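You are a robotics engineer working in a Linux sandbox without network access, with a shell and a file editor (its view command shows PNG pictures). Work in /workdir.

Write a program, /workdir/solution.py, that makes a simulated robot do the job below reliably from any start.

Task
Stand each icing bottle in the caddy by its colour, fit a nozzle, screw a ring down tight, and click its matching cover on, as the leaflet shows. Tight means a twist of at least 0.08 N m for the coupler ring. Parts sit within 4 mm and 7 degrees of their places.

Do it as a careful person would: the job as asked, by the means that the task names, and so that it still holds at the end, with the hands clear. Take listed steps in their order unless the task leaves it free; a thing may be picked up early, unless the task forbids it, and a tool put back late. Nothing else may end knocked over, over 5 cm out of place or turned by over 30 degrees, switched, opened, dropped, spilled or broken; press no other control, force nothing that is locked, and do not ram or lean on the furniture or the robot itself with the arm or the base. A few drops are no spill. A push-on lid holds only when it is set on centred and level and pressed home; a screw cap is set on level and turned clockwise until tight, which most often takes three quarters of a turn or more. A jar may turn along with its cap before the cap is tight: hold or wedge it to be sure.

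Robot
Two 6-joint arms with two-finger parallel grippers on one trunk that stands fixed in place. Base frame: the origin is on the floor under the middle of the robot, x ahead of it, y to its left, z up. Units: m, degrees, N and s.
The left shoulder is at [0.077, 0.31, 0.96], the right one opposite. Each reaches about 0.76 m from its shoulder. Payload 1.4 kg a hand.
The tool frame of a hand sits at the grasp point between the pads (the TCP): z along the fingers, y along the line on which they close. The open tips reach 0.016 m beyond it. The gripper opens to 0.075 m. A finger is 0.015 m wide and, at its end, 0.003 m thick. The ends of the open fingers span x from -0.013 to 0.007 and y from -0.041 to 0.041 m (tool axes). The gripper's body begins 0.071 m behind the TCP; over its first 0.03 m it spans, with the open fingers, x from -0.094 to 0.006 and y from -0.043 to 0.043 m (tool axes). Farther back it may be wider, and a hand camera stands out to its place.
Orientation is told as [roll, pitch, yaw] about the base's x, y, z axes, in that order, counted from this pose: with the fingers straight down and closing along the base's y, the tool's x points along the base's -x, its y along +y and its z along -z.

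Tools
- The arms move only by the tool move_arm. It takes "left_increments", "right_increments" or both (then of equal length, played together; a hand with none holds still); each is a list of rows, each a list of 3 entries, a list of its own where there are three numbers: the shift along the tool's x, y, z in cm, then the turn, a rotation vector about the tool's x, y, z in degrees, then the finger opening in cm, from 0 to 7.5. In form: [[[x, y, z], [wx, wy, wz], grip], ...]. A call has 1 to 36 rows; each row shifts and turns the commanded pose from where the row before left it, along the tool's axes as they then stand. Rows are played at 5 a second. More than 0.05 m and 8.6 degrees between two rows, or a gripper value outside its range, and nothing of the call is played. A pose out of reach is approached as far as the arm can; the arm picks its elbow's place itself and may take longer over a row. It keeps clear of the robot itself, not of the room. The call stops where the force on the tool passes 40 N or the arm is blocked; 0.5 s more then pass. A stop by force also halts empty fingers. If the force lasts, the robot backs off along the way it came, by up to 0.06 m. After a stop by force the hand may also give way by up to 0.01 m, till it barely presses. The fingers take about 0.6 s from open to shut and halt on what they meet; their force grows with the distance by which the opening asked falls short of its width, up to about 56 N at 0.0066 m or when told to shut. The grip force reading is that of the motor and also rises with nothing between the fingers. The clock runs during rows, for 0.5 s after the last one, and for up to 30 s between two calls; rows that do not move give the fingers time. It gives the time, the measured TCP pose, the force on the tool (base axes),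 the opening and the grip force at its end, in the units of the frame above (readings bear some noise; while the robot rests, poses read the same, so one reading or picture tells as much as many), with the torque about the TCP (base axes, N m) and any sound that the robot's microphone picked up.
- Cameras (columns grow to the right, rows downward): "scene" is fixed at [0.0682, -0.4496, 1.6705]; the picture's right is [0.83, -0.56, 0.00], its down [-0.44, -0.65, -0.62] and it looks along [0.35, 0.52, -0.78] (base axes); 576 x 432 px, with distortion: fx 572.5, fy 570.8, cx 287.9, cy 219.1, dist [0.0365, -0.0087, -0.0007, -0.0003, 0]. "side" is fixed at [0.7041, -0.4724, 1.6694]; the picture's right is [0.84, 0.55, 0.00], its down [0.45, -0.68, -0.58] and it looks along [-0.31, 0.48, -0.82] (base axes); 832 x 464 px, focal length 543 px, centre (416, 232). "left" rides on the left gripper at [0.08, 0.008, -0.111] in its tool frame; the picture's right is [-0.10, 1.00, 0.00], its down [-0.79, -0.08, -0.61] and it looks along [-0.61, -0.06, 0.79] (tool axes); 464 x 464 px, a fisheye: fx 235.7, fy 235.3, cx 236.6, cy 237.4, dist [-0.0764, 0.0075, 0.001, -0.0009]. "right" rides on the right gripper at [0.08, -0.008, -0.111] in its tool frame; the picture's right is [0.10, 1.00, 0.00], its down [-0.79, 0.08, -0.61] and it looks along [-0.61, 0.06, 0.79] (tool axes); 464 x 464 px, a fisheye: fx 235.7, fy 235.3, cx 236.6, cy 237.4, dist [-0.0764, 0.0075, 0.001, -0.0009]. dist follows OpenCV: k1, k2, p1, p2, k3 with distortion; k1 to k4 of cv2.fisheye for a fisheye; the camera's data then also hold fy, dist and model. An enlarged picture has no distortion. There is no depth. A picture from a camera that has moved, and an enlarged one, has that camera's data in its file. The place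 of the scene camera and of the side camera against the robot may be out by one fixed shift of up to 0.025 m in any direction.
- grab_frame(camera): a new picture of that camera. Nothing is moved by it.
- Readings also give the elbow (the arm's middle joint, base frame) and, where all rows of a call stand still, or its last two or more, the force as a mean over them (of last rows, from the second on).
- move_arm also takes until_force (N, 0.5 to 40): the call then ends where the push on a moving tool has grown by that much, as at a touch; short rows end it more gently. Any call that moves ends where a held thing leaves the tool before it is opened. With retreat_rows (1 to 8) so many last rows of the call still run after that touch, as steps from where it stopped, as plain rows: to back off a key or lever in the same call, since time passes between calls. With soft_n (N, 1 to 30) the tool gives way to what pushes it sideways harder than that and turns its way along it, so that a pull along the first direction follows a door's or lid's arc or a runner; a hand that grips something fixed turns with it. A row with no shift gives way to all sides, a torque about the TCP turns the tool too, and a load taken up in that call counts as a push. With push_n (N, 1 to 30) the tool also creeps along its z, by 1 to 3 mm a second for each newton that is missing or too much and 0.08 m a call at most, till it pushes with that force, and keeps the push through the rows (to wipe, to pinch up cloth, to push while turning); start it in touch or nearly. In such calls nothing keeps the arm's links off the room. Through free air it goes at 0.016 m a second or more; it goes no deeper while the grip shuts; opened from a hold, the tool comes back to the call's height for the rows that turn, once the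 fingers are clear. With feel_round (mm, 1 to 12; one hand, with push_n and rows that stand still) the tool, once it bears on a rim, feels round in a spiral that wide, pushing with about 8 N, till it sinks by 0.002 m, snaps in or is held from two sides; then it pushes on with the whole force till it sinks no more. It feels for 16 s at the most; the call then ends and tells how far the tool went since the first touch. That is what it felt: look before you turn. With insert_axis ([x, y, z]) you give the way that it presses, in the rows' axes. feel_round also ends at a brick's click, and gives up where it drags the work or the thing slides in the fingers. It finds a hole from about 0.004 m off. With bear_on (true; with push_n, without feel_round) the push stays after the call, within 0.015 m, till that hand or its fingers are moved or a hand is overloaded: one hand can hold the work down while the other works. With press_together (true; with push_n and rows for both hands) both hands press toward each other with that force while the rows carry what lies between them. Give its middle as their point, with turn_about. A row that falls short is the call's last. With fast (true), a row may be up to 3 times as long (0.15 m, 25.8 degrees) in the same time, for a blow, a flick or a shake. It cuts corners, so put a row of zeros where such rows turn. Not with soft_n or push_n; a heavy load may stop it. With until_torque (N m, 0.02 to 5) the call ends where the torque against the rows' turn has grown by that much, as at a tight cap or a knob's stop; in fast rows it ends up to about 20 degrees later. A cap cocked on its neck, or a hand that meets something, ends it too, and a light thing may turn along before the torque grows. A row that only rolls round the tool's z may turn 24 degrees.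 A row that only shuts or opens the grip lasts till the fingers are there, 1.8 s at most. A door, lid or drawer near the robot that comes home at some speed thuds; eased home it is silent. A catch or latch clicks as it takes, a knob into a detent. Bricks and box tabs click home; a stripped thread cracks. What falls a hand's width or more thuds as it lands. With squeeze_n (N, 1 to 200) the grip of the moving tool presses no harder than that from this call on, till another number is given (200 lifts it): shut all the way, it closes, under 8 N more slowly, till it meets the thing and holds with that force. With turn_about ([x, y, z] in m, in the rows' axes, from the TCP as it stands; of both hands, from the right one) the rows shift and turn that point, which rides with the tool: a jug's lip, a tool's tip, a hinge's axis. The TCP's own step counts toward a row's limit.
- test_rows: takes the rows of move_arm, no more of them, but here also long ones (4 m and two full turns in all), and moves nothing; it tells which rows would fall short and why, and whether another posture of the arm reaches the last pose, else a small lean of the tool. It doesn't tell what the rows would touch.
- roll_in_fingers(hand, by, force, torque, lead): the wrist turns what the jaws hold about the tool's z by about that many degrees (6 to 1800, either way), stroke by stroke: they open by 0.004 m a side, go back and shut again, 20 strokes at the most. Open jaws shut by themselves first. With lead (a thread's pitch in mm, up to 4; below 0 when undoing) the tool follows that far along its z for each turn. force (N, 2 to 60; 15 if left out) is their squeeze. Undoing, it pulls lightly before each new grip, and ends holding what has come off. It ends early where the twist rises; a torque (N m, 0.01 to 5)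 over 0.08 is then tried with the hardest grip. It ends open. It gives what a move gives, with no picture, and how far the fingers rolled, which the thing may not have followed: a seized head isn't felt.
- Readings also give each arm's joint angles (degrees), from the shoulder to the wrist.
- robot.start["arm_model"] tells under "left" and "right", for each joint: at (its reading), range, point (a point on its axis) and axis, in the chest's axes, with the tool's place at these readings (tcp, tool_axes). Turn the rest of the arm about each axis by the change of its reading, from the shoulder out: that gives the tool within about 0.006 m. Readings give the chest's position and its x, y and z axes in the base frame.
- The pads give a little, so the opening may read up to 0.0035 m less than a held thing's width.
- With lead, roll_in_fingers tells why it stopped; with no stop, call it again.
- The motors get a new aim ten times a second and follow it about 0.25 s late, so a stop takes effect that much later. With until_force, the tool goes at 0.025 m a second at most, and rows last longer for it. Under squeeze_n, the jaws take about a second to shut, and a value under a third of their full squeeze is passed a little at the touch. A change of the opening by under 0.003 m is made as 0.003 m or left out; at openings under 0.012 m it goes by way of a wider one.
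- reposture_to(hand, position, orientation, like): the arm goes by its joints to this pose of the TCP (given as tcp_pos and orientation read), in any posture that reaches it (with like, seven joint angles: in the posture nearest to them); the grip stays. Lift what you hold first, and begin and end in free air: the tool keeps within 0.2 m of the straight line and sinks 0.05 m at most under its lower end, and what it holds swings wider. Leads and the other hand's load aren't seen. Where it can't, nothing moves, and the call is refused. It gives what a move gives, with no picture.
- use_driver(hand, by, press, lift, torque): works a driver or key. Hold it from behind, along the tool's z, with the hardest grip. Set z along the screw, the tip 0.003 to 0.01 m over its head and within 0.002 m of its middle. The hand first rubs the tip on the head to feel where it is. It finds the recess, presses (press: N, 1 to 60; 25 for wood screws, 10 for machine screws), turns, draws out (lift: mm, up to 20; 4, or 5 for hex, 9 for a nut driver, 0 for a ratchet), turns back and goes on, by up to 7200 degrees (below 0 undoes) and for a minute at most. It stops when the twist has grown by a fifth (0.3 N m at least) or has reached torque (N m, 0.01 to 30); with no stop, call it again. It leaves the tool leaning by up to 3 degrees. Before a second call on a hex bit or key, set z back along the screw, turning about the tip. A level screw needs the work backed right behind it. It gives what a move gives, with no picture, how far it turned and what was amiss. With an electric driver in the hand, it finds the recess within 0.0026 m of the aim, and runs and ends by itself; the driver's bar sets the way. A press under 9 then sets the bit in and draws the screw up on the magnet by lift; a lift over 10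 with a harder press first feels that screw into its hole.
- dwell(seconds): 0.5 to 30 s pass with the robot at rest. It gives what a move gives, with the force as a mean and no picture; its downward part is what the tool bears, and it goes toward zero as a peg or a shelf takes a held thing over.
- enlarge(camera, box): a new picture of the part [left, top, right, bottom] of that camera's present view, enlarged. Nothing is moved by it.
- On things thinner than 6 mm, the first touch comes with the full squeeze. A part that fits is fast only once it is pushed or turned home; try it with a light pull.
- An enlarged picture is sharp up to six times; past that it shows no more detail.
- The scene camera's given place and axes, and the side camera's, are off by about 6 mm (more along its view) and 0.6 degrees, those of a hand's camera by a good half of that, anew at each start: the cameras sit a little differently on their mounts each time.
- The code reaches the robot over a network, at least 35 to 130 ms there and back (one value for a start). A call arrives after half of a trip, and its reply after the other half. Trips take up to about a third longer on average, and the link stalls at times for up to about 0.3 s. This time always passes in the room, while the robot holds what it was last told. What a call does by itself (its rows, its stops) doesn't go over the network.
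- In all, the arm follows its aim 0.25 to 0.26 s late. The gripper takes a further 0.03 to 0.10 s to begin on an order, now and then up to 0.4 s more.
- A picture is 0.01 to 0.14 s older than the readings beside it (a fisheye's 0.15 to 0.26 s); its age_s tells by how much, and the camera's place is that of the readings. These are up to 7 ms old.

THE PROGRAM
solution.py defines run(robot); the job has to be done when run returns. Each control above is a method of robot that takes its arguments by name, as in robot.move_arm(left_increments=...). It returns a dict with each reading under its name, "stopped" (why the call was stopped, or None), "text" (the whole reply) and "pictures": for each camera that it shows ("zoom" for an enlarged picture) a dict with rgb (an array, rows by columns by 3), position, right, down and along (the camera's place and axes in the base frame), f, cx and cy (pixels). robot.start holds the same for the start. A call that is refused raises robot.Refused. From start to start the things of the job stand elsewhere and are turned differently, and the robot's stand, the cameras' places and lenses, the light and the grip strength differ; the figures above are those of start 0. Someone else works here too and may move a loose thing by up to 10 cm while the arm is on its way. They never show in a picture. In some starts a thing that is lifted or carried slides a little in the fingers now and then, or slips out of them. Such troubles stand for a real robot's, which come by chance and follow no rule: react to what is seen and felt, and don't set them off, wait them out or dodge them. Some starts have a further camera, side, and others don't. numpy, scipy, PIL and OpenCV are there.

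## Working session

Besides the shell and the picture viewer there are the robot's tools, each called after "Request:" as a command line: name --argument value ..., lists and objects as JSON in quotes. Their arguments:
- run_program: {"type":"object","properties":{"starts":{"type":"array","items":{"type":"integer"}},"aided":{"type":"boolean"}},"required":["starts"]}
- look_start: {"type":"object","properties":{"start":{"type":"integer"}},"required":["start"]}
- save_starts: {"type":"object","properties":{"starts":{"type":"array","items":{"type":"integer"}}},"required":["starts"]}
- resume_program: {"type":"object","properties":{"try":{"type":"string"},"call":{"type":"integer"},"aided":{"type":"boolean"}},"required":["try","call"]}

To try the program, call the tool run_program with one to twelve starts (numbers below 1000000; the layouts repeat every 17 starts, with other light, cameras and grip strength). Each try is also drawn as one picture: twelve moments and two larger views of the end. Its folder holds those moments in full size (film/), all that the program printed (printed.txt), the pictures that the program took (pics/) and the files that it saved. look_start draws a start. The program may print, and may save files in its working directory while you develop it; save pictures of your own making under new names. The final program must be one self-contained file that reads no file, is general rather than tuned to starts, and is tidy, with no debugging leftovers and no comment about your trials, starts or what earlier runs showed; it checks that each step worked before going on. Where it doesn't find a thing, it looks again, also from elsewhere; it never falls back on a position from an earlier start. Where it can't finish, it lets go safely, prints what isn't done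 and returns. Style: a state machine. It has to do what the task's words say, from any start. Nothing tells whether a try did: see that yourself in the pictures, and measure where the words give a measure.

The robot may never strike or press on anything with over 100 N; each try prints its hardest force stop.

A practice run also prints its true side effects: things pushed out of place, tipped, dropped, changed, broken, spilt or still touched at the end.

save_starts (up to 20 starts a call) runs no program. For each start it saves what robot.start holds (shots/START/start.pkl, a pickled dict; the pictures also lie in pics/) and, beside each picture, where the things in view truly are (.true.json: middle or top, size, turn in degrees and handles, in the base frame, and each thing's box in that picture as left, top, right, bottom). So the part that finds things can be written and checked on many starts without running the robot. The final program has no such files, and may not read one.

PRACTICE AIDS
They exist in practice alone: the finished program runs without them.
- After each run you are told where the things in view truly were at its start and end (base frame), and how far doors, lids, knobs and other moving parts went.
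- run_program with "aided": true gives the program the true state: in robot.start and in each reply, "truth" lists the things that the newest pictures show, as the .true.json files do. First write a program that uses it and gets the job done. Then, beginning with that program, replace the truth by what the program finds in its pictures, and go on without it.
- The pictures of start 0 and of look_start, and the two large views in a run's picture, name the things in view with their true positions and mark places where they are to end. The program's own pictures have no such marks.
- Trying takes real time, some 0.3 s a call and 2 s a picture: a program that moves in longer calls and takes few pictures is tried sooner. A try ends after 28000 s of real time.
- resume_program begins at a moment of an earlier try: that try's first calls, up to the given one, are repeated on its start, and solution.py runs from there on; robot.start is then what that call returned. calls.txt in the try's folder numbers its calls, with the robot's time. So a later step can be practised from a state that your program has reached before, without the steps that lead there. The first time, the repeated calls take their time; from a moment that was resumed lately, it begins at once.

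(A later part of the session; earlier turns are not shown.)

```bash
cd /workdir; cat src/a_base.py src/b_vision.py
```

```text
from collections import Counter, defaultdict

import cv2
import numpy as np
from scipy.spatial.transform import Rotation

MM = 1e-3
DEG = np.pi / 180
UP = np.array([0.0, 0.0, 1.0])
TABLE_Z = 0.740
TRAY_Z = 0.744
WORK_AREA = np.array([[0.08, -0.62], [0.84, 0.68]])
FINGERS_DOWN = np.diag([-1.0, 1.0, -1.0])
PINCH = np.array([-1, 0, 12]) * MM      # where the pads meet a part, in the tool frame


# ---------------------------------------------------------------- geometry

def rot(vector):
    return cv2.Rodrigues(np.asarray(vector, float))[0]


def rotvec(matrix):
    return Rotation.from_matrix(matrix).as_rotvec()


def unit(v):
    v = np.asarray(v, float)
    return v / (np.linalg.norm(v, axis=-1, keepdims=True) + 1e-12)


def skew(v):
    return np.array([[0, -v[2], v[1]], [v[2], 0, -v[0]], [-v[1], v[0], 0]])


def mesh(*ranges):
    return np.stack(np.meshgrid(*ranges, indexing="ij"), -1).reshape(-1, len(ranges))


def evenly(count, most):
    """At most so many indices, spread evenly over count."""
    return np.linspace(0, count - 1, min(count, most)).astype(int)


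def in_work_area(points):
    return ((points[..., :2] > WORK_AREA[0]) & (points[..., :2] < WORK_AREA[1])).all(-1)


def wrap(angle):
    return (angle + np.pi) % (2 * np.pi) - np.pi


def heading(v):
    return np.arctan2(v[1], v[0])


def flat(angle):
    return np.array([np.cos(angle), np.sin(angle), 0.0])


def angle_between(a, b):
    return np.arctan2(np.linalg.norm(np.cross(a, b)), a @ b)


def turn_onto(a, b):
    """The smallest rotation that takes direction a to direction b."""
    return rot(unit(np.cross(a, b)) * angle_between(a, b))


def attitude(yaw, tilt):
    """Tool axes with a level closing line and the fingers leaning out towards yaw."""
    return rot([0, 0, yaw]) @ rot([0, -tilt, 0]) @ FINGERS_DOWN


class Pose:
    """A rigid placement: origin p and axes R."""

    def __init__(self, p=(0, 0, 0), R=None):
        self.p = np.array(p, float)
        self.R = np.eye(3) if R is None else np.array(R, float)

    def __matmul__(self, other):
        return Pose(self.p + self.R @ other.p, self.R @ other.R)

    def inverse(self):
        return Pose(-self.R.T @ self.p, self.R.T)

    def apply(self, points):
        return np.asarray(points) @ self.R.T + self.p

    def local(self, points):
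        return (np.asarray(points) - self.p) @ self.R

    def shifted(self, shift):
        return Pose(self.p + shift, self.R)

    def nudged(self, twist):
        """Shifted by twist[:3] and turned about its own origin by twist[3:]."""
        return Pose(self.p + twist[:3], rot(twist[3:]) @ self.R)

    def turned(self, vector, centre):
        turn = rot(vector)
        return Pose(centre + turn @ (self.p - centre), turn @ self.R)

    def twist_to(self, other):
        return np.r_[other.p - self.p, rotvec(other.R @ self.R.T)]

    @property
    def axis(self):
        return self.R[:, 2]


def hand_at(pinch, axes):
    return Pose(pinch - axes @ PINCH, axes)


def squared(hold):
    """The same hold, with the round part spun so that its y lies along the closing line."""
    x = unit(np.cross([0, 1, 0], hold.axis))
    return Pose(hold.p, np.c_[x, np.cross(hold.axis, x), hold.axis])


def twist_map(origin, point, axes=np.eye(3)):
    """Maps a twist about origin, given in those axes, to a base-axes twist about point."""
    return np.block([[axes, -skew(point - origin) @ axes], [np.zeros((3, 3)), axes]])


class Chain:
    """One arm's kinematics, from the robot's own arm model."""

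    JOINTS = [0, 1, 3, 4, 5, 6]
    LINK_MASS = np.array([0.1, 1.5, 1.0, 0.45, 0.4, 0.6])
    MOTOR_GIVE = 1 / np.array([240, 240, 240, 21, 15, 15])          # radians for each N m; the readings show it
    LINK_GIVE = 1 / np.array([820, 820, 1150, 190, 190, 190])       # the same past the motors, where they do not

    def __init__(self, model, chest):
        pick = self.JOINTS
        self.points = np.array(model["point"])[pick] + chest
        self.axes = unit(np.array(model["axis"])[pick])
        self.zero = np.array(model["at"])[pick] * DEG
        self.low, self.high = np.array(model["range"])[pick].T * DEG
        self.tool = Pose(np.array(model["tcp"]) + chest,
                         Rotation.from_matrix(np.array(model["tool_axes"]).T).as_matrix())
        self.base = self.points[0]

    def forward(self, q):
        """The tool's pose, and each joint's point and axis."""
        R, t = np.eye(3), np.zeros(3)
        points, axes = np.empty((6, 3)), np.empty((6, 3))
        for i in range(6):
            points[i], axes[i] = R @ self.points[i] + t, R @ self.axes[i]
            R = R @ rot(self.axes[i] * (q[i] - self.zero[i]))
            t = points[i] - R @ self.points[i]
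        return Pose(t, R) @ self.tool, points, axes

    def solve(self, goal, q):
        """Joint angles near q that give this pose, or None."""
        q = np.array(q, float)
        for _ in range(25):
            tool, points, axes = self.forward(q)
            miss = tool.twist_to(goal)
            if np.abs(miss).max() < 2e-5:
                return q
            J = np.vstack([np.cross(axes, tool.p - points).T, axes.T])
            step = J.T @ np.linalg.solve(J @ J.T + 1e-5 * np.eye(6), miss)
            q += step * min(1.0, 0.5 / np.abs(step).max())
            q[2] = max(q[2], 16 * DEG)
        return None

    def margin(self, q):
        """How far the posture is from a joint's end or a stretched elbow."""
        return min((q - self.low).min(), (self.high - q).min(), q[2] - 26 * DEG)

    def jacobian(self, q, point):
        _, points, axes = self.forward(q)
        return np.vstack([np.cross(axes, point - points).T, axes.T])

    def pressing(self, q, force):
        """The angles to ask for, so that the soft joints stand at q and press straight down at the pinch."""
        return q - force * self.levers(q)[2] * (self.MOTOR_GIVE + self.LINK_GIVE)

    def flex(self, q, force):
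        """How far the pinch lies from its reading while it presses down."""
        levers = self.levers(q)
        return levers @ (force * levers[2] * self.LINK_GIVE)

    def levers(self, q):
        return self.jacobian(q, self.forward(q)[0].apply(PINCH))[:3]

    def weight_torque(self, q):
        tool, points, axes = self.forward(q)
        middles = (points + np.vstack([points[1:], tool.p])) / 2
        weights = -9.81 * self.LINK_MASS[:, None] * UP
        return np.array([axes[i] @ np.cross(middles[i:] - points[i], weights[i:]).sum(0) for i in range(6)])


# ---------------------------------------------------------------- pictures

PINK, YELLOW, GREEN, BLUE, PALE, WOOD, OTHER = range(7)
COLOUR_NAMES = ("pink", "yellow", "green", "blue")


def colour_classes(rgb):
    hue, richness, level = np.moveaxis(cv2.cvtColor(rgb / 255, cv2.COLOR_RGB2HSV), -1, 0)
    return np.select([level < 0.06,
                      ((hue > 315) | (hue < 14)) & (richness > 0.28),
                      (hue > 38) & (hue < 65) & (richness > 0.62),
                      (hue >= 65) & (hue < 150) & (richness > 0.35),
                      (hue > 185) & (hue < 245) & (richness > 0.27),
                      richness < 0.35,
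                      (hue >= 14) & (hue < 42)],
                     [OTHER, PINK, YELLOW, GREEN, BLUE, PALE, WOOD], OTHER)


class Picture:
    """One picture with its lens; points are given in the camera's own axes."""

    def __init__(self, data):
        self.rgb = data["rgb"]
        self.size = np.array(self.rgb.shape[1::-1])
        self.focal = np.array([data["f"], data.get("fy", data["f"])], float)
        self.centre = np.array([data["cx"], data["cy"]], float) - 0.5
        self.lens = data.get("model")
        self.dist = np.array(data.get("dist", np.zeros(5)), float)
        axes = np.array([data["right"], data["down"], data["along"]], float).T
        self.given = Pose(data["position"], Rotation.from_matrix(axes).as_matrix())
        self.soft = cv2.GaussianBlur(self.rgb.astype(np.float32), (0, 0), 0.7 if self.lens else 1.0)
        self.classes = colour_classes(self.soft)

    def project(self, points):
        xy, z, k = points[..., :2], points[..., 2:], self.dist
        if self.lens == "fisheye":
            r = np.linalg.norm(xy, axis=-1, keepdims=True) + 1e-12
            a = np.minimum(np.arctan2(r, z), 1.5)
            u = xy / r * a * (1 + a**2 * (k[0] + a**2 * (k[1] + a**2 * (k[2] + a**2 * k[3]))))
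        else:
            u = xy / np.maximum(z, 1e-3)
            r2 = np.minimum((u * u).sum(-1, keepdims=True), 2.0)
            u = u * (1 + r2 * (k[0] + r2 * k[1]))
        return u * self.focal + self.centre

    def rays(self, pixels):
        u = (np.asarray(pixels, float) - self.centre) / self.focal
        seen = np.linalg.norm(u, axis=-1, keepdims=True) + 1e-12
        a, k = seen, self.dist
        for _ in range(8):
            a = seen / (1 + a**2 * (k[0] + a**2 * k[1]))
        if self.lens == "fisheye":
            return np.concatenate([u / seen * np.sin(a), np.cos(a)], -1)
        return unit(np.concatenate([u / seen * a, np.ones_like(a)], -1))

    def shows(self, pixels, border=3):
        inside = ((pixels > border) & (pixels < self.size - 1 - border)).all(-1)
        if self.lens == "fisheye":
            inside &= np.linalg.norm(pixels - self.centre, axis=-1) < self.size[0] / 2 - border
        return inside

    def sample(self, pixels):
        grid = np.asarray(pixels, np.float32).reshape(len(pixels), -1, 2)
        out = cv2.remap(self.soft, grid[..., 0], grid[..., 1], cv2.INTER_CUBIC, borderMode=cv2.BORDER_REPLICATE)
        return out.reshape(np.shape(pixels)[:-1] + (3,))

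    def class_at(self, pixels):
        column, row = np.moveaxis(np.clip(np.rint(pixels), 0, self.size - 1).astype(int), -1, 0)
        return np.where(self.shows(pixels), self.classes[row, column], OTHER)


# ---------------------------------------------------------------- shapes

ANY, LIGHT, DARK, TINT = range(4)     # what marks an edge; LIGHT and DARK tell of its inner side


class Edges:
    """Points on a shape's visible edges, each with a tangent, a step to the inner side and a cue."""

    def __init__(self, points, tangents, inward, cues):
        self.points, self.tangents, self.inward, self.cues = points, tangents, inward, cues

    @staticmethod
    def join(parts):
        return Edges(*(np.concatenate([getattr(e, name) for e in parts])
                       for name in ("points", "tangents", "inward", "cues")))

    @staticmethod
    def circle(centre, radius, cue, gap):
        a = np.linspace(0, 2 * np.pi, max(16, int(2 * np.pi * radius / gap)), endpoint=False)
        out = np.c_[np.cos(a), np.sin(a), 0 * a]
        return Edges(centre + radius * out, np.cross(UP, out), -out, np.full(len(a), cue))

    @staticmethod
    def line(a, b, inward, cue, gap):
        a, b = np.asarray(a, float), np.asarray(b, float)
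        n = max(2, int(np.linalg.norm(b - a) / gap))
        share = (np.arange(n)[:, None] + 0.5) / n
        return Edges(a + share * (b - a), np.tile(unit(b - a), (n, 1)), np.tile(inward, (n, 1)), np.full(n, cue))

    def only(self, keep):
        return Edges(self.points[keep], self.tangents[keep], self.inward[keep], self.cues[keep])


class Lathe:
    """A round part about its z axis, with its foot at the origin. All figures are in mm.

    outline and bore are (radius, height) pairs; rims are (radius, height, cue) creases or colour
    borders; walls are (radius, height, radius, height, cue) stretches that show as silhouettes;
    skin is the height at which its own colour shows; finest is the largest pixel at which it can be told;
    least is the share of its edge points that a picture has to bear out.
    """

    STEPS = np.r_[np.arange(1, 12), np.arange(12, 110, 2)] * MM

    def __init__(self, name, outline, rims, walls, skin, finest, least, bore=None):
        self.name, self.skin, self.finest, self.least = name, skin * MM, finest * MM, least
        self.outline = np.array(outline) * MM
        self.bore = None if bore is None else np.array(bore) * MM
        self.rims = [(r * MM, z * MM, cue) for r, z, cue in rims]
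        self.walls = [(*(np.array(wall[:4]) * MM), wall[4]) for wall in walls]
        self.radius, self.height = self.outline.max(0)
        self.middle = UP * self.height / 2
        self.span = np.hypot(self.radius, self.height / 2)

    def hides(self, points, eye, grow):
        """Which points the part hides from the eye."""
        sight = unit(eye - points)
        ahead = np.maximum(((self.middle - points) * sight).sum(1) - self.span, 0)
        near = np.linalg.norm(np.cross(self.middle - points, sight), axis=1) < self.span + abs(grow)
        way = points[near, None] + sight[near, None] * (ahead[near, None] + self.STEPS)[..., None]
        r, z = np.hypot(way[..., 0], way[..., 1]), way[..., 2]
        solid = (z > -grow) & (z < self.height + grow) & (r < self.radius_at(z) + grow)
        if self.bore is not None:
            solid &= r > np.interp(z, *self.bore.T[::-1]) - grow
        hidden = np.zeros(len(points), bool)
        hidden[near] = solid.any(1)
        return hidden

    def leaning(self, lean):
        """Its pose where it touches the ground over the origin, with its top leaning towards +x."""
        return Pose(UP * (self.outline @ [abs(np.sin(lean)), -np.cos(lean)]).max(), rot([0, lean, 0]))

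    def radius_at(self, height):
        return np.interp(height, *self.outline.T[::-1])

    def distance(self, points):
        r, z = np.hypot(points[..., 0], points[..., 1]), points[..., 2]
        heights = np.linspace(0, self.height, 25)
        out = np.maximum(r[..., None] - self.radius_at(heights), 0)
        return np.hypot(out, np.maximum(np.abs(z[..., None] - heights) - self.height / 48, 0)).min(-1)

    def skin_points(self, feet, axis, eye, aside=0.0):
        """Where parts standing on these feet show their own colour to the eye."""
        core = feet + self.skin * axis
        across = unit(np.cross(axis, eye - core))
        return core + self.radius_at(self.skin) * (np.cos(aside) * np.cross(across, axis) + np.sin(aside) * across)

    def edges(self, eye, gap):
        parts = [Edges.circle(UP * z, r, cue, gap) for r, z, cue in self.rims]
        for r0, z0, r1, z1, cue in self.walls:
            cosine = (r0 + (r0 - r1) / (z1 - z0) * (z0 - eye[2])) / (np.hypot(*eye[:2]) + 1e-9)
            if abs(cosine) < 0.97:
                for side in (1, -1):
                    out = flat(heading(eye) + side * np.arccos(cosine))
                    parts.append(Edges.line(out * r0 + UP * z0, out * r1 + UP * z1, -out, cue, gap))
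        edges = Edges.join(parts)
        return edges.only(~self.hides(edges.points, eye, -0.15 * MM))


def box_hides(points, eye, normals, offsets):
    """Which points the convex solid {normals . x <= offsets} hides from the eye."""
    start = offsets - normals @ eye
    pace = (points - eye) @ normals.T
    with np.errstate(divide="ignore", invalid="ignore"):
        share = start / pace
< truncated lines 373-450 >
..._(self, opening):
        self.half = opening / 2

    def hides(self, points, eye, grow):
        hidden = box_hides(points, eye, np.array([[1, 0, 0], [-1, 0, 0], [0, 1, 0], [0, -1, 0], [0, 0, 1.0]]),
                           np.array([10, 95, 28, 28, -56]) * MM + [grow, grow, self.half, self.half, grow])
        for side in (1, -1):
            normals = np.array([[1, 0, 0], [0, 0, 1], [0, -side, 0], [0, side, 0.33], [-1, 0, 0.97]])
            offsets = np.array([6.5 * MM, 16 * MM, -self.half, self.half + 7.5 * MM, 19.5 * MM])
            hidden |= box_hides(points, eye, normals, offsets + grow)
        return hidden

    def edges(self, eye, gap):
        parts = []
        for side in (1, -1):
            for corners, inward in ((self.OUTER, [0, -side, 0]), (self.INNER, [1, 0, 0])):
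                corners = corners * [1, side, 1] + [0, side * self.half, 0]
                parts += [Edges.line(a, b, inward, ANY, gap) for a, b in zip(corners, corners[1:])]
        return Edges.join(parts)


BOTTLE = Lathe(
    "bottle", skin=30, finest=2.4, least=0.6,
    outline=[(19, 0), (19, 64), (17.5, 66.7), (10.5, 71.5), (10.5, 84), (7.4, 84.1), (5.6, 94)],
    rims=[(19, 57, TINT), (4.5, 94, TINT), (18.7, 0.6, ANY)],
    walls=[(19, 3, 19, 55, ANY)])
NOZZLE = Lathe(
    "nozzle", skin=14, finest=0.9, least=0.42,
    outline=[(10, 0), (10, 1), (8.5, 1.1), (8.5, 11.5), (2.9, 32)],
    rims=[(10, 1, ANY), (8.55, 1.2, DARK), (2.9, 32, LIGHT), (2.1, 32, DARK)],
    walls=[(8.5, 2, 8.5, 11, ANY), (7.7, 14.4, 3.1, 31, ANY)])
RING = Lathe(
    "ring", skin=9, finest=1.0, least=0.6,
    outline=[(14.5, 0), (14.5, 14.5), (13.8, 14.6), (13.8, 16)],
    bore=[(12, 0), (12, 14), (9.1, 14.1), (9.1, 16)],
    rims=[(9.1, 16, ANY), (14.45, 0, ANY), (13.8, 16, ANY)],
    walls=[(14.55, 1, 14.55, 14, ANY)])
COVER = Lathe(
    "cover", skin=11, finest=1.0, least=0.55,
    outline=[(8.5, 0), (8.5, 17.5), (7.8, 19.2), (6, 20)],
    rims=[(8.45, 0, TINT), (7.9, 19.1, TINT)],
    walls=[(8.5, 1, 8.5, 17, TINT)])
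CADDY, LEAFLET, PLATE = Caddy(), Leaflet(), Plate()


# ---------------------------------------------------------------- fitting shapes to pictures

def edge_strength(step, colour, cues):
    """How well a colour step towards the inner side fits each cue, relative to the brightness there."""
    level = np.linalg.norm(colour, axis=-1) + 25
    light = (step * unit(colour)).sum(-1)
    tint = np.sqrt(np.maximum((step * step).sum(-1) - light**2, 0))
    cues = cues.reshape((-1,) + (1,) * (light.ndim - 1))
    light = np.select([cues == LIGHT, cues == DARK, cues == TINT],
                      [np.maximum(light, 0), np.maximum(-light, 0), 0.3 * np.abs(light)], np.abs(light))
    return np.hypot(light, tint * np.where((cues == LIGHT) | (cues == DARK), light > 0, 2.5)) / level


class View:
    """A picture together with its camera's pose and the solids that may block the sight."""

    def __init__(self, picture, camera, blockers=()):
        self.picture, self.camera, self.blockers = picture, camera, blockers

    def project(self, points):
        return self.picture.project(self.camera.local(points))

    def pixel_size(self, point):
        local = self.camera.local(point)
        slant = 1.0 if self.picture.lens else max(unit(local)[2], 0.5) ** 1.5
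        return slant * np.linalg.norm(local) / self.picture.focal[0]

    def clear(self, points):
        """Which points lie in the picture with nothing before them."""
        keep = self.picture.shows(self.project(points))
        grow = 0.6 * MM + 1.5 * self.pixel_size(points.mean(0))
        for shape, pose in self.blockers:
            if keep.any():
                keep[keep] = ~shape.hides(pose.local(points[keep]), pose.local(self.camera.p), grow)
        return keep

    def outline(self, shape, pose, spacing=3.0, depth=1.0):
        """Visible edge points with their pixels, inward normals and cues, and the share not hidden.

        What is hidden is judged as if the shape stood that many times as far from the camera.
        """
        gap = max(spacing * self.pixel_size(pose.apply(shape.middle)), 0.5 * MM)
        edges = shape.edges(pose.local(self.camera.p), gap)
        keep = self.clear(self.camera.p + depth * (pose.apply(edges.points) - self.camera.p))
        edges = edges.only(keep)
        points = pose.apply(edges.points)
        pixels = self.project(points)
        along = unit(self.project(points + 1e-4 * edges.tangents @ pose.R.T) - pixels)
        normals = along[:, ::-1] * [-1, 1]
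        inner = self.project(points + 1e-4 * edges.inward @ pose.R.T) - pixels
        normals *= np.where((inner * normals).sum(1) < 0, -1, 1)[:, None]
        return points, pixels, normals, edges.cues, keep.mean()

    def nearest_edges(self, pixels, normals, cues, reach):
        """The distance along each normal to the likeliest edge, and that edge's strength."""
        steps = np.arange(-reach - 1, reach + 1.01, 0.5)
        line = pixels[:, None] + normals[:, None] * steps[:, None]
        side = normals[:, None, ::-1] * [-1, 1]
        colours = sum(self.picture.sample(line + k * side) for k in (-1, 0, 1)) / 3
        change = colours[:, 2:] - colours[:, :-2]
        strength = edge_strength(change, (colours[:, 2:] + colours[:, :-2]) / 2, cues)
        peak = (strength[:, 1:-1] >= strength[:, 2:]) & (strength[:, 1:-1] > strength[:, :-2])
        appeal = np.where(peak, np.sqrt(strength[:, 1:-1]), 0) * np.exp(-0.7 * (steps[2:-2] / reach) ** 2)
        rows, best = np.arange(len(pixels)), appeal.argmax(1) + 1
        found = np.where(appeal.max(1) > 0, strength[rows, best], 0)
        size = np.linalg.norm(change, axis=2)
        best = np.clip(best + np.stack([size[rows, best + k] for k in (-1, 0, 1)]).argmax(0) - 1, 1, len(steps) - 4)
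        a, b, c = (size[rows, best + k] for k in (-1, 0, 1))
        fine = np.clip(0.5 * (a - c) / np.minimum(a - 2 * b + c, -1e-6), -1, 1)
        return steps[best + 1] + 0.5 * fine, found

    def contrast(self, places, normals, cues, step):
        """How well an outline matches the picture; places holds, for each edge point, a row of pixels."""
        across = normals[:, None] * max(0.7, step * 0.6)
        inner, outer = self.picture.sample(places + across), self.picture.sample(places - across)
        strength = edge_strength(inner - outer, (inner + outer) / 2, cues)
        return (self.picture.shows(places) * strength / (strength + 0.12)).mean(0)

    def match(self, shape, pose, shifts, step):
        """How well the shape matches the picture at each of these shifts from the pose."""
        points, _, normals, cues, share = self.outline(shape, pose)
        if len(points) < 12 or share < 0.35:
            return np.zeros(len(shifts))
        keep = evenly(len(points), 60)
        return self.contrast(self.project(points[keep, None] + shifts), normals[keep], cues[keep], step)

    def hits(self, pixels, height):
        """Where the rays through these pixels meet that level, as far as that is in the work area."""
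        rays = self.picture.rays(pixels[self.picture.shows(pixels)]) @ self.camera.R.T
        points = self.camera.p + rays * (height - self.camera.p[2]) / np.minimum(rays[:, 2:], -1e-3)
        return points[in_work_area(points)]

    def class_at(self, points):
        return self.picture.class_at(self.project(points))

    def colour_of(self, shape, pose):
        """The colour class that most of the part's skin shows, or None if there is no such class."""
        points = shape.skin_points(pose.p, pose.axis, self.camera.p, np.linspace(-0.9, 0.9, 9)[:, None])
        if shape is BOTTLE and unit(self.camera.p - pose.p) @ pose.axis > np.cos(28 * DEG):
            points = pose.apply(Edges.circle(UP * shape.height, 2 * MM, ANY, MM).points)
        counts = np.bincount(self.class_at(points[self.clear(points)]), minlength=OTHER + 1)
        return int(counts.argmax()) if counts.max() >= max(2, 0.6 * counts.sum()) else None

    def rough_twist(self, shape, pose, spread):
        """The likeliest twist that slides the shape's outline onto its best match in the picture."""
        points, pixels, normals, cues, _ = self.outline(shape, pose)
        if len(points) < 12:
            return np.zeros(6)
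        anchor = points.mean(0)
        lens = self.slopes(anchor[None])[0] @ twist_map(pose.apply(shape.middle), anchor)[:3]
        doubt = lens @ spread @ lens.T + np.eye(2)
        reach = min(3.5 * np.sqrt(np.linalg.eigvalsh(doubt)[-1]), 90.0)
        step = max(1.0, reach / 30)
        shifts, keep = mesh(*[np.arange(-reach, reach + 1e-6, step)] * 2), evenly(len(points), 160)
        match = self.contrast(pixels[keep, None] + shifts, normals[keep], cues[keep], step)
        shift = shifts[np.argmax(match - 0.004 * ((shifts @ np.linalg.inv(doubt)) * shifts).sum(1))]
        return spread @ lens.T @ np.linalg.solve(doubt, shift)

    def fit(self, shape, pose, spread, guess=None):
        """Fits the shape's pose to the picture, given the covariance of the twist about its middle."""
        centre = pose.apply(shape.middle)
        start, to_foot = Pose(centre, pose.R), Pose(-shape.middle)
        twist = start.twist_to(guess @ Pose(shape.middle)) if guess else self.rough_twist(shape, pose, spread)
        scale = 1.0 if self.picture.lens else max(1.3, 0.4 * MM / self.pixel_size(centre))
        for reach in np.array([4, 3.5, 3, 2, 2, 1.5]) * scale:
            now = start.nudged(twist)
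            depth = np.linalg.norm(centre - self.camera.p) / np.linalg.norm(now.p - self.camera.p)
            points, pixels, normals, cues, share = self.outline(shape, now @ to_foot, depth=depth)
            if len(points) < 12:
                return None
            misses, strength = self.nearest_edges(pixels, normals, cues, reach)
            pull = np.einsum("ni,nij->nj", normals, self.slopes(points))
            J = np.c_[pull, np.cross(points - now.p, pull)]
            wanted = misses + J @ twist
            trust = np.clip((strength - 0.012) / 0.04, 0, 1) / (0.6 * scale) ** 2
            for _ in range(4):
                left = wanted - J @ twist
                weights = trust / (1 + (left / (0.3 * reach)) ** 2) ** 2
                info, evidence = J.T @ (J * weights[:, None]), J.T @ (weights * wanted)
                twist = spread @ np.linalg.solve(np.eye(6) + info @ spread, evidence)
        agree = (np.abs(wanted - J @ twist) < 0.6 * scale) & (strength > 0.025)
        return Fit(start.nudged(twist) @ to_foot, twist, info, evidence, agree.mean(), share, len(points))

    def slopes(self, points):
        """Pixels moved per metre that the points move along each base axis."""
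        pixels = self.project(points)
        return np.stack([(self.project(points + 1e-5 * e) - pixels) / 1e-5 for e in np.eye(3)], -1)


class Fit:
    """A fitted pose, with what the picture tells of its twist and how many edge points agree."""

    def __init__(self, pose, twist, info, evidence, quality, share, count):
        self.pose, self.twist, self.info, self.evidence = pose, twist, info, evidence
        self.quality, self.share, self.count = quality, share, count


# ---------------------------------------------------------------- finding things

def best_apart(found, gap, count):
    """The best of these (score, pose, middle) finds whose middles lie apart."""
    kept = []
    for score, pose, middle in sorted(found, key=lambda find: -find[0]):
        if score > 0.2 and len(kept) < count and all(np.linalg.norm(middle - m) > gap for _, m in kept):
            kept.append((pose, middle))
    return [pose for pose, _ in kept]


def sweep_part(view, shape, stances, classes):
    """Likely poses of a part that rests in one of these stances (poses over the origin)."""
    step = 1.4 if view.picture.lens else 2.5
    pixels = mesh(*[np.arange(0, size, step) for size in view.picture.size])
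    found = []
    for stance in stances:
        middle = stance.apply(shape.middle)
        feet = view.hits(pixels, middle[2]) - middle + stance.p
        feet = feet[np.isin(view.class_at(shape.skin_points(feet, stance.axis, view.camera.p)), classes)]
        tiles, tile_of = np.unique(np.rint(feet[:, :2] / 0.04) @ [1000, 1], return_inverse=True)
        for tile in range(len(tiles)):
            some = feet[tile_of == tile]
            centre = some.mean(0)
            if len(some) > 3 and view.pixel_size(centre) < max(shape.finest, 1.8 * MM):
                scores = view.match(shape, Pose(centre, stance.R), some - centre, step)
                pose = Pose(some[scores.argmax()], stance.R)
                found.append((scores.max(), pose, pose.apply(shape.middle)))
    return best_apart(found, shape.radius, 14)


def sweep_slide(view, shape, pose, tool):
    """The likeliest pose of a held part that has slid down between the pads, and perhaps swung."""
    closing, pinch = tool.R[:, 1], tool.apply(PINCH)
    shifts = mesh(np.arange(-4, 4.1) * MM, np.arange(0, 0.3 * shape.height, MM)) @ [np.cross(closing, UP), -UP]
    found = []
    for swing in np.arange(-12, 13, 6) * DEG:
        swung = pose.turned(swing * closing, pinch)
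        scores = view.match(shape, swung, shifts, 2.5)
        found.append((scores.max(), swung.shifted(shifts[scores.argmax()])))
    return max(found, key=lambda find: find[0])[1]


def sweep_caddy(view):
    """Likely poses of the caddy, from the colours of its tags."""
    pixels = mesh(*[np.arange(0, size, 2.0) for size in view.picture.size])
    spots = view.hits(pixels, TABLE_Z + CADDY.HEIGHT)
    classes = view.class_at(spots)
    tinted = [spots[classes == colour] for colour in range(4)]
    tinted = [some[evenly(len(some), 1200)] for some in tinted]
    found = []
    for yaw in np.arange(0, 360, 3) * DEG:
        R = rot(yaw * UP)
        tags = CADDY.TAGS @ R.T
        feet = np.vstack([some - tag for some, tag in zip(tinted, tags)])
        feet = feet[(view.class_at(feet[:, None] + tags) == np.arange(4)).sum(1) >= 3]
        tiles, tile_of = np.unique(np.rint(feet[:, :2] / 0.06) @ [1000, 1], return_inverse=True)
        for tile in range(len(tiles)):
            centre = feet[tile_of == tile].mean(0)
            shifts = mesh(np.arange(-24, 25, 2), np.arange(-20, 21, 2), [0]) * MM @ R.T
            scores = view.match(CADDY, Pose(centre, R), shifts, 2.5)
            found.append((scores.max(), Pose(centre + shifts[scores.argmax()], R), centre + tags[0]))
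    return best_apart(found, 0.02, 4)


def sweep_leaflet(view, caddy):
    """Likely poses of the leaflet, which stands behind the caddy."""
    centre = caddy.p + [0.12, 0.04, 0]
    shifts = mesh(np.arange(-90, 110, 4), np.arange(-160, 160, 4), [0]) * MM
    found = []
    for yaw in np.arange(-12, 12.1, 1.5) * DEG:
        scores = view.match(LEAFLET, Pose(centre, rot(yaw * UP)), shifts, 3)
        pose = Pose(centre + shifts[scores.argmax()], rot(yaw * UP))
        found.append((scores.max(), pose, pose.p))
    return best_apart(found, 0.01, 2)
```

```bash
cd /workdir; sed -n 170,262p src/b_vision.py; cat src/c_filter.py
```

```text
        return edges.only(~self.hides(edges.points, eye, -0.15 * MM))


def box_hides(points, eye, normals, offsets):
    """Which points the convex solid {normals . x <= offsets} hides from the eye."""
    start = offsets - normals @ eye
    pace = (points - eye) @ normals.T
    with np.errstate(divide="ignore", invalid="ignore"):
        share = start / pace
    enter = np.where(pace < 0, share, 0).max(1)
    leave = np.where(pace >= 0, share, 1).min(1)
    return enter < np.minimum(leave, 1)


class Block:
    """A convex solid, given by its faces' outward NORMALS and their OFFSETS from the origin."""

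    NORMALS = OFFSETS = None
    finest, least = 3 * MM, 0.55

    def hides(self, points, eye, grow):
        return box_hides(points, eye, self.NORMALS, self.OFFSETS + grow)

    def distance(self, points):
        return (points @ self.NORMALS.T - self.OFFSETS).max(-1)


class Plate(Block):
    """The robot's cross plate, on which both arms stand, in the base frame."""

    NORMALS = np.array([[1, 0, 0], [0, 1, 0], [0, -1, 0], [0, 0, 1.0]])
    OFFSETS = np.array([0.163, 0.435, 0.435, 0.85])
    middle, span = np.zeros(3), np.inf


class Leaflet(Block):
    """The leaflet on its stand, with the middle of its lower edge at the origin, leaning towards +x."""

    HALF, LEAN, HEIGHT = 0.215, 35 * DEG, 0.27
    NORMALS = np.array([[-np.cos(LEAN), 0, np.sin(LEAN)], [1, 0, 0], [0, 1, 0], [0, -1, 0], [0, 0, 1]])
    OFFSETS = np.array([0, 0.2, HALF, HALF, HEIGHT])
    name, middle, span = "leaflet", np.zeros(3), HALF

    def edges(self, eye, gap):
        slope, half = np.array([np.sin(self.LEAN), 0, np.cos(self.LEAN)]), np.array([0, self.HALF, 0])
        sides = [Edges.line(k * half, k * half + 0.05 * slope, -k * unit(half), LIGHT, gap) for k in (1, -1)]
        return Edges.join(sides + [Edges.line(-half, half, slope, LIGHT, 3 * gap)])


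class Caddy(Block):
    """The wooden block, with its foot's middle at the origin and its holes along x, pink to blue."""

    HALF = np.array([133, 40]) * MM
    HEIGHT, FLOOR = 28 * MM, 8 * MM
    HOLES = (np.arange(4) - 1.5) * 66 * MM
    HOLE_RADIUS = 21 * MM
    TAG_Y, TAG_HALF = -31 * MM, np.array([18, 6]) * MM
    TAGS = np.c_[HOLES, [TAG_Y] * 4, [HEIGHT] * 4]
    NORMALS = np.array([[1, 0, 0], [-1, 0, 0], [0, 1, 0], [0, -1, 0], [0, 0, 1.0]])
    OFFSETS = np.r_[np.repeat(HALF, 2), HEIGHT]
    name, middle, span = "caddy", UP * HEIGHT, 0.14

    def frame(self, centre, half, trim, cue, gap):
        lines = []
        for k in range(4):
            out, along = flat(k * np.pi / 2), flat((k + 1) * np.pi / 2)
            middle, reach = centre + out * half[k % 2], along * (half[1 - k % 2] - trim)
            lines.append(Edges.line(middle - reach, middle + reach, -out, cue, gap))
        return lines

    def edges(self, eye, gap):
        gap *= 2
        parts = self.frame(self.middle, self.HALF, 6 * MM, ANY, gap * 1.5)
        for tag in self.TAGS:
            parts.append(Edges.circle(tag * [1, 0, 1], self.HOLE_RADIUS, ANY, gap))
            parts += self.frame(tag, self.TAG_HALF, MM, TINT, gap * 0.7)
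        return Edges.join(parts)


class Fingers:
    """The gripper as its own camera sees it, in the tool frame."""

    OUTER = np.array([[6, 3.4, 13], [6, 5.7, 0], [6, 7.5, -10], [6, 15.7, -30], [6, 23.9, -50]]) * MM
    INNER = np.array([[-8.2, 0.1, 12], [-18.5, 0.1, 0], [-34.5, 1.6, -15], [-46.8, 2.3, -30]]) * MM
    name, middle, span = "fingers", np.zeros(3), 0.07

    def __init__(self, opening):
        self.half = opening / 2

    def hides(self, points, eye, grow):
        hidden = box_hides(points, eye, np.array([[1, 0, 0], [-1, 0, 0], [0, 1, 0], [0, -1, 0], [0, 0, 1.0]]),
                           np.array([10, 95, 28, 28, -56]) * MM + [grow, grow, self.half, self.half, grow])
        for side in (1, -1):


# ---------------------------------------------------------------- what is known of the arms and things

def sigmas(across, up, lean, spin):
    """Standard deviations of a twist, from mm and degrees."""
    return np.array([across * MM, across * MM, up * MM, lean * DEG, lean * DEG, spin * DEG])


class Belief:
    """One Kalman filter over the arms' errors and the poses of the things."""

    def __init__(self):
        self.x, self.P = np.zeros(0), np.zeros((0, 0))

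    def add(self, doubt):
        where = slice(len(self.x), len(self.x) + len(doubt))
        self.x, self.P = np.pad(self.x, (0, len(doubt))), np.pad(self.P, (0, len(doubt)))
        self.loosen(where, np.diag(doubt))
        return where

    def loosen(self, where, root, keep=1.0):
        """Keeps that share of what is known of these states and adds the covariance root @ root.T."""
        self.x[where] *= keep
        self.P[where, :] *= np.reshape(keep, (-1, 1))
        self.P[:, where] *= keep
        self.P[where, where] += root @ root.T

    def redefine(self, where, H):
        """Lets these states stand for the errors that H draws from the whole state."""
        change = np.eye(len(self.x))
        change[where] = H
        self.x[where], self.P = 0, change @ self.P @ change.T

    def blank(self):
        return np.zeros((6, len(self.x)))

    def update(self, H, fit, floor):
        gain = self.P @ H.T @ np.linalg.inv(np.eye(6) + fit.info @ (H @ self.P @ H.T + floor))
        self.x += gain @ fit.evidence
        self.P -= gain @ fit.info @ H @ self.P
        self.P = (self.P + self.P.T) / 2


class Thing:
    """A thing with an estimated pose, relative to its holder (an arm or another thing) if it has one."""

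    def __init__(self, belief, shape, colour=None):
        self.belief, self.shape, self.colour = belief, shape, colour
        self.where = belief.add(np.zeros(6))
        self.anchor = self.holder = self.last_place = None
        self.fast = False

    def __str__(self):
        return self.shape.name if self.colour is None else f"{COLOUR_NAMES[self.colour]} {self.shape.name}"

    @property
    def known(self):
        return self.anchor is not None and (not isinstance(self.holder, Thing) or self.holder.known)

    @property
    def in_hand(self):
        return self.holder is not None and not isinstance(self.holder, Thing)

    @property
    def own(self):
        return self.anchor.nudged(self.belief.x[self.where])

    @property
    def pose(self):
        return self.holder.pose @ self.own if self.holder else self.own

    @property
    def middle(self):
        return self.pose.apply(self.shape.middle)

    def root(self, doubt):
        """A square root of the covariance for that doubt; a thing in the hand pivots about the pinch."""
        return twist_map(PINCH, self.anchor.p, self.anchor.R) * doubt if self.in_hand else np.diag(doubt)

    def put(self, own, doubt, holder=None):
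        self.anchor, self.holder = own, holder
        self.belief.loosen(self.where, self.root(doubt), keep=0.0)

    def loosen(self, doubt):
        self.belief.loosen(self.where, self.root(doubt))

    def grip(self, arm, doubt):
        """The closing pads centre the thing between them and square it; what else is known of it stays."""
        pose, tool = self.pose, arm.pose
        apart = self.sensitivity(pose.p) - arm.sensitivity(pose.p)
        self.belief.redefine(self.where, twist_map(pose.p, pose.p, tool.R.T) @ apart)
        hold = tool.inverse() @ pose
        self.anchor, self.holder = squared(Pose(hold.p * [1, 0, 1], turn_onto(UP, hold.axis * [1, 0, 1]))), arm
        self.belief.loosen(self.where, self.root(doubt), keep=np.array([1, 0, 1, 0, 1, 0]))

    def lose(self):
        self.last_place = self.pose.p
        self.anchor = self.holder = None
        self.fast = False

    def sensitivity(self, point):
        """How the state moves the thing, as a twist about that point."""
        H = self.holder.sensitivity(point) if self.holder else self.belief.blank()
        H[:, self.where] = twist_map(self.pose.p, point, self.holder.pose.R if self.holder else np.eye(3))
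        return H


class Calibration:
    """Where one arm's tool and camera truly are, for given readings."""

    STRAY = sigmas(0.6, 0.6, 0.25, 0.25)

    def __init__(self, belief, chain, mount):
        self.belief, self.chain, self.mount = belief, chain, mount
        self.stand = belief.add(sigmas(6, 6, 1.0, 1.0))
        self.offsets = belief.add(np.array([1.0, 1.0, 1.0, 2.5, 2.0, 2.0]) * DEG)
        self.sag = belief.add(np.array([0.001, 0.1, 0.15, 1.0, 1.0, 0.001]) * DEG)
        self.seat = belief.add(sigmas(2.8, 2.8, 0.35, 0.35))
        self.stray = belief.add(self.STRAY)

    def moved(self, change):
        """What the model does not explain is forgotten as the posture changes."""
        keep = np.exp(-np.linalg.norm(change) / 0.8 - 0.01)
        self.belief.loosen(self.stray, np.diag(self.STRAY) * np.sqrt(1 - keep**2), keep)

    def bend(self, q):
        return self.belief.x[self.offsets] + self.belief.x[self.sag] * self.chain.weight_torque(q)

    def true(self, read, q):
        x, chain = self.belief.x, self.chain
        tool = chain.forward(q + self.bend(q))[0] @ chain.forward(q)[0].inverse() @ read
        return tool.turned(x[self.stand][3:], chain.base).shifted(x[self.stand][:3]).nudged(x[self.stray])

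    def posture(self, goal, q):
        """The joint readings, near q, at which the tool is truly at the goal; None if there are none."""
        x = self.belief.x
        plain = goal.nudged(-x[self.stray]).shifted(-x[self.stand][:3]).turned(-x[self.stand][3:], self.chain.base)
        bent = self.chain.solve(plain, q)
        return None if bent is None else bent - self.bend(bent - x[self.offsets])

    def camera(self, tool):
        return tool @ self.mount.nudged(self.belief.x[self.seat])

    def sensitivity(self, tool, q, point):
        H, J = self.belief.blank(), self.chain.jacobian(q, point)
        H[:, self.stand] = twist_map(self.chain.base, point)
        H[:, self.offsets] = J
        H[:, self.sag] = J * self.chain.weight_torque(q)
        H[:, self.stray] = twist_map(tool.p, point)
        return H
```

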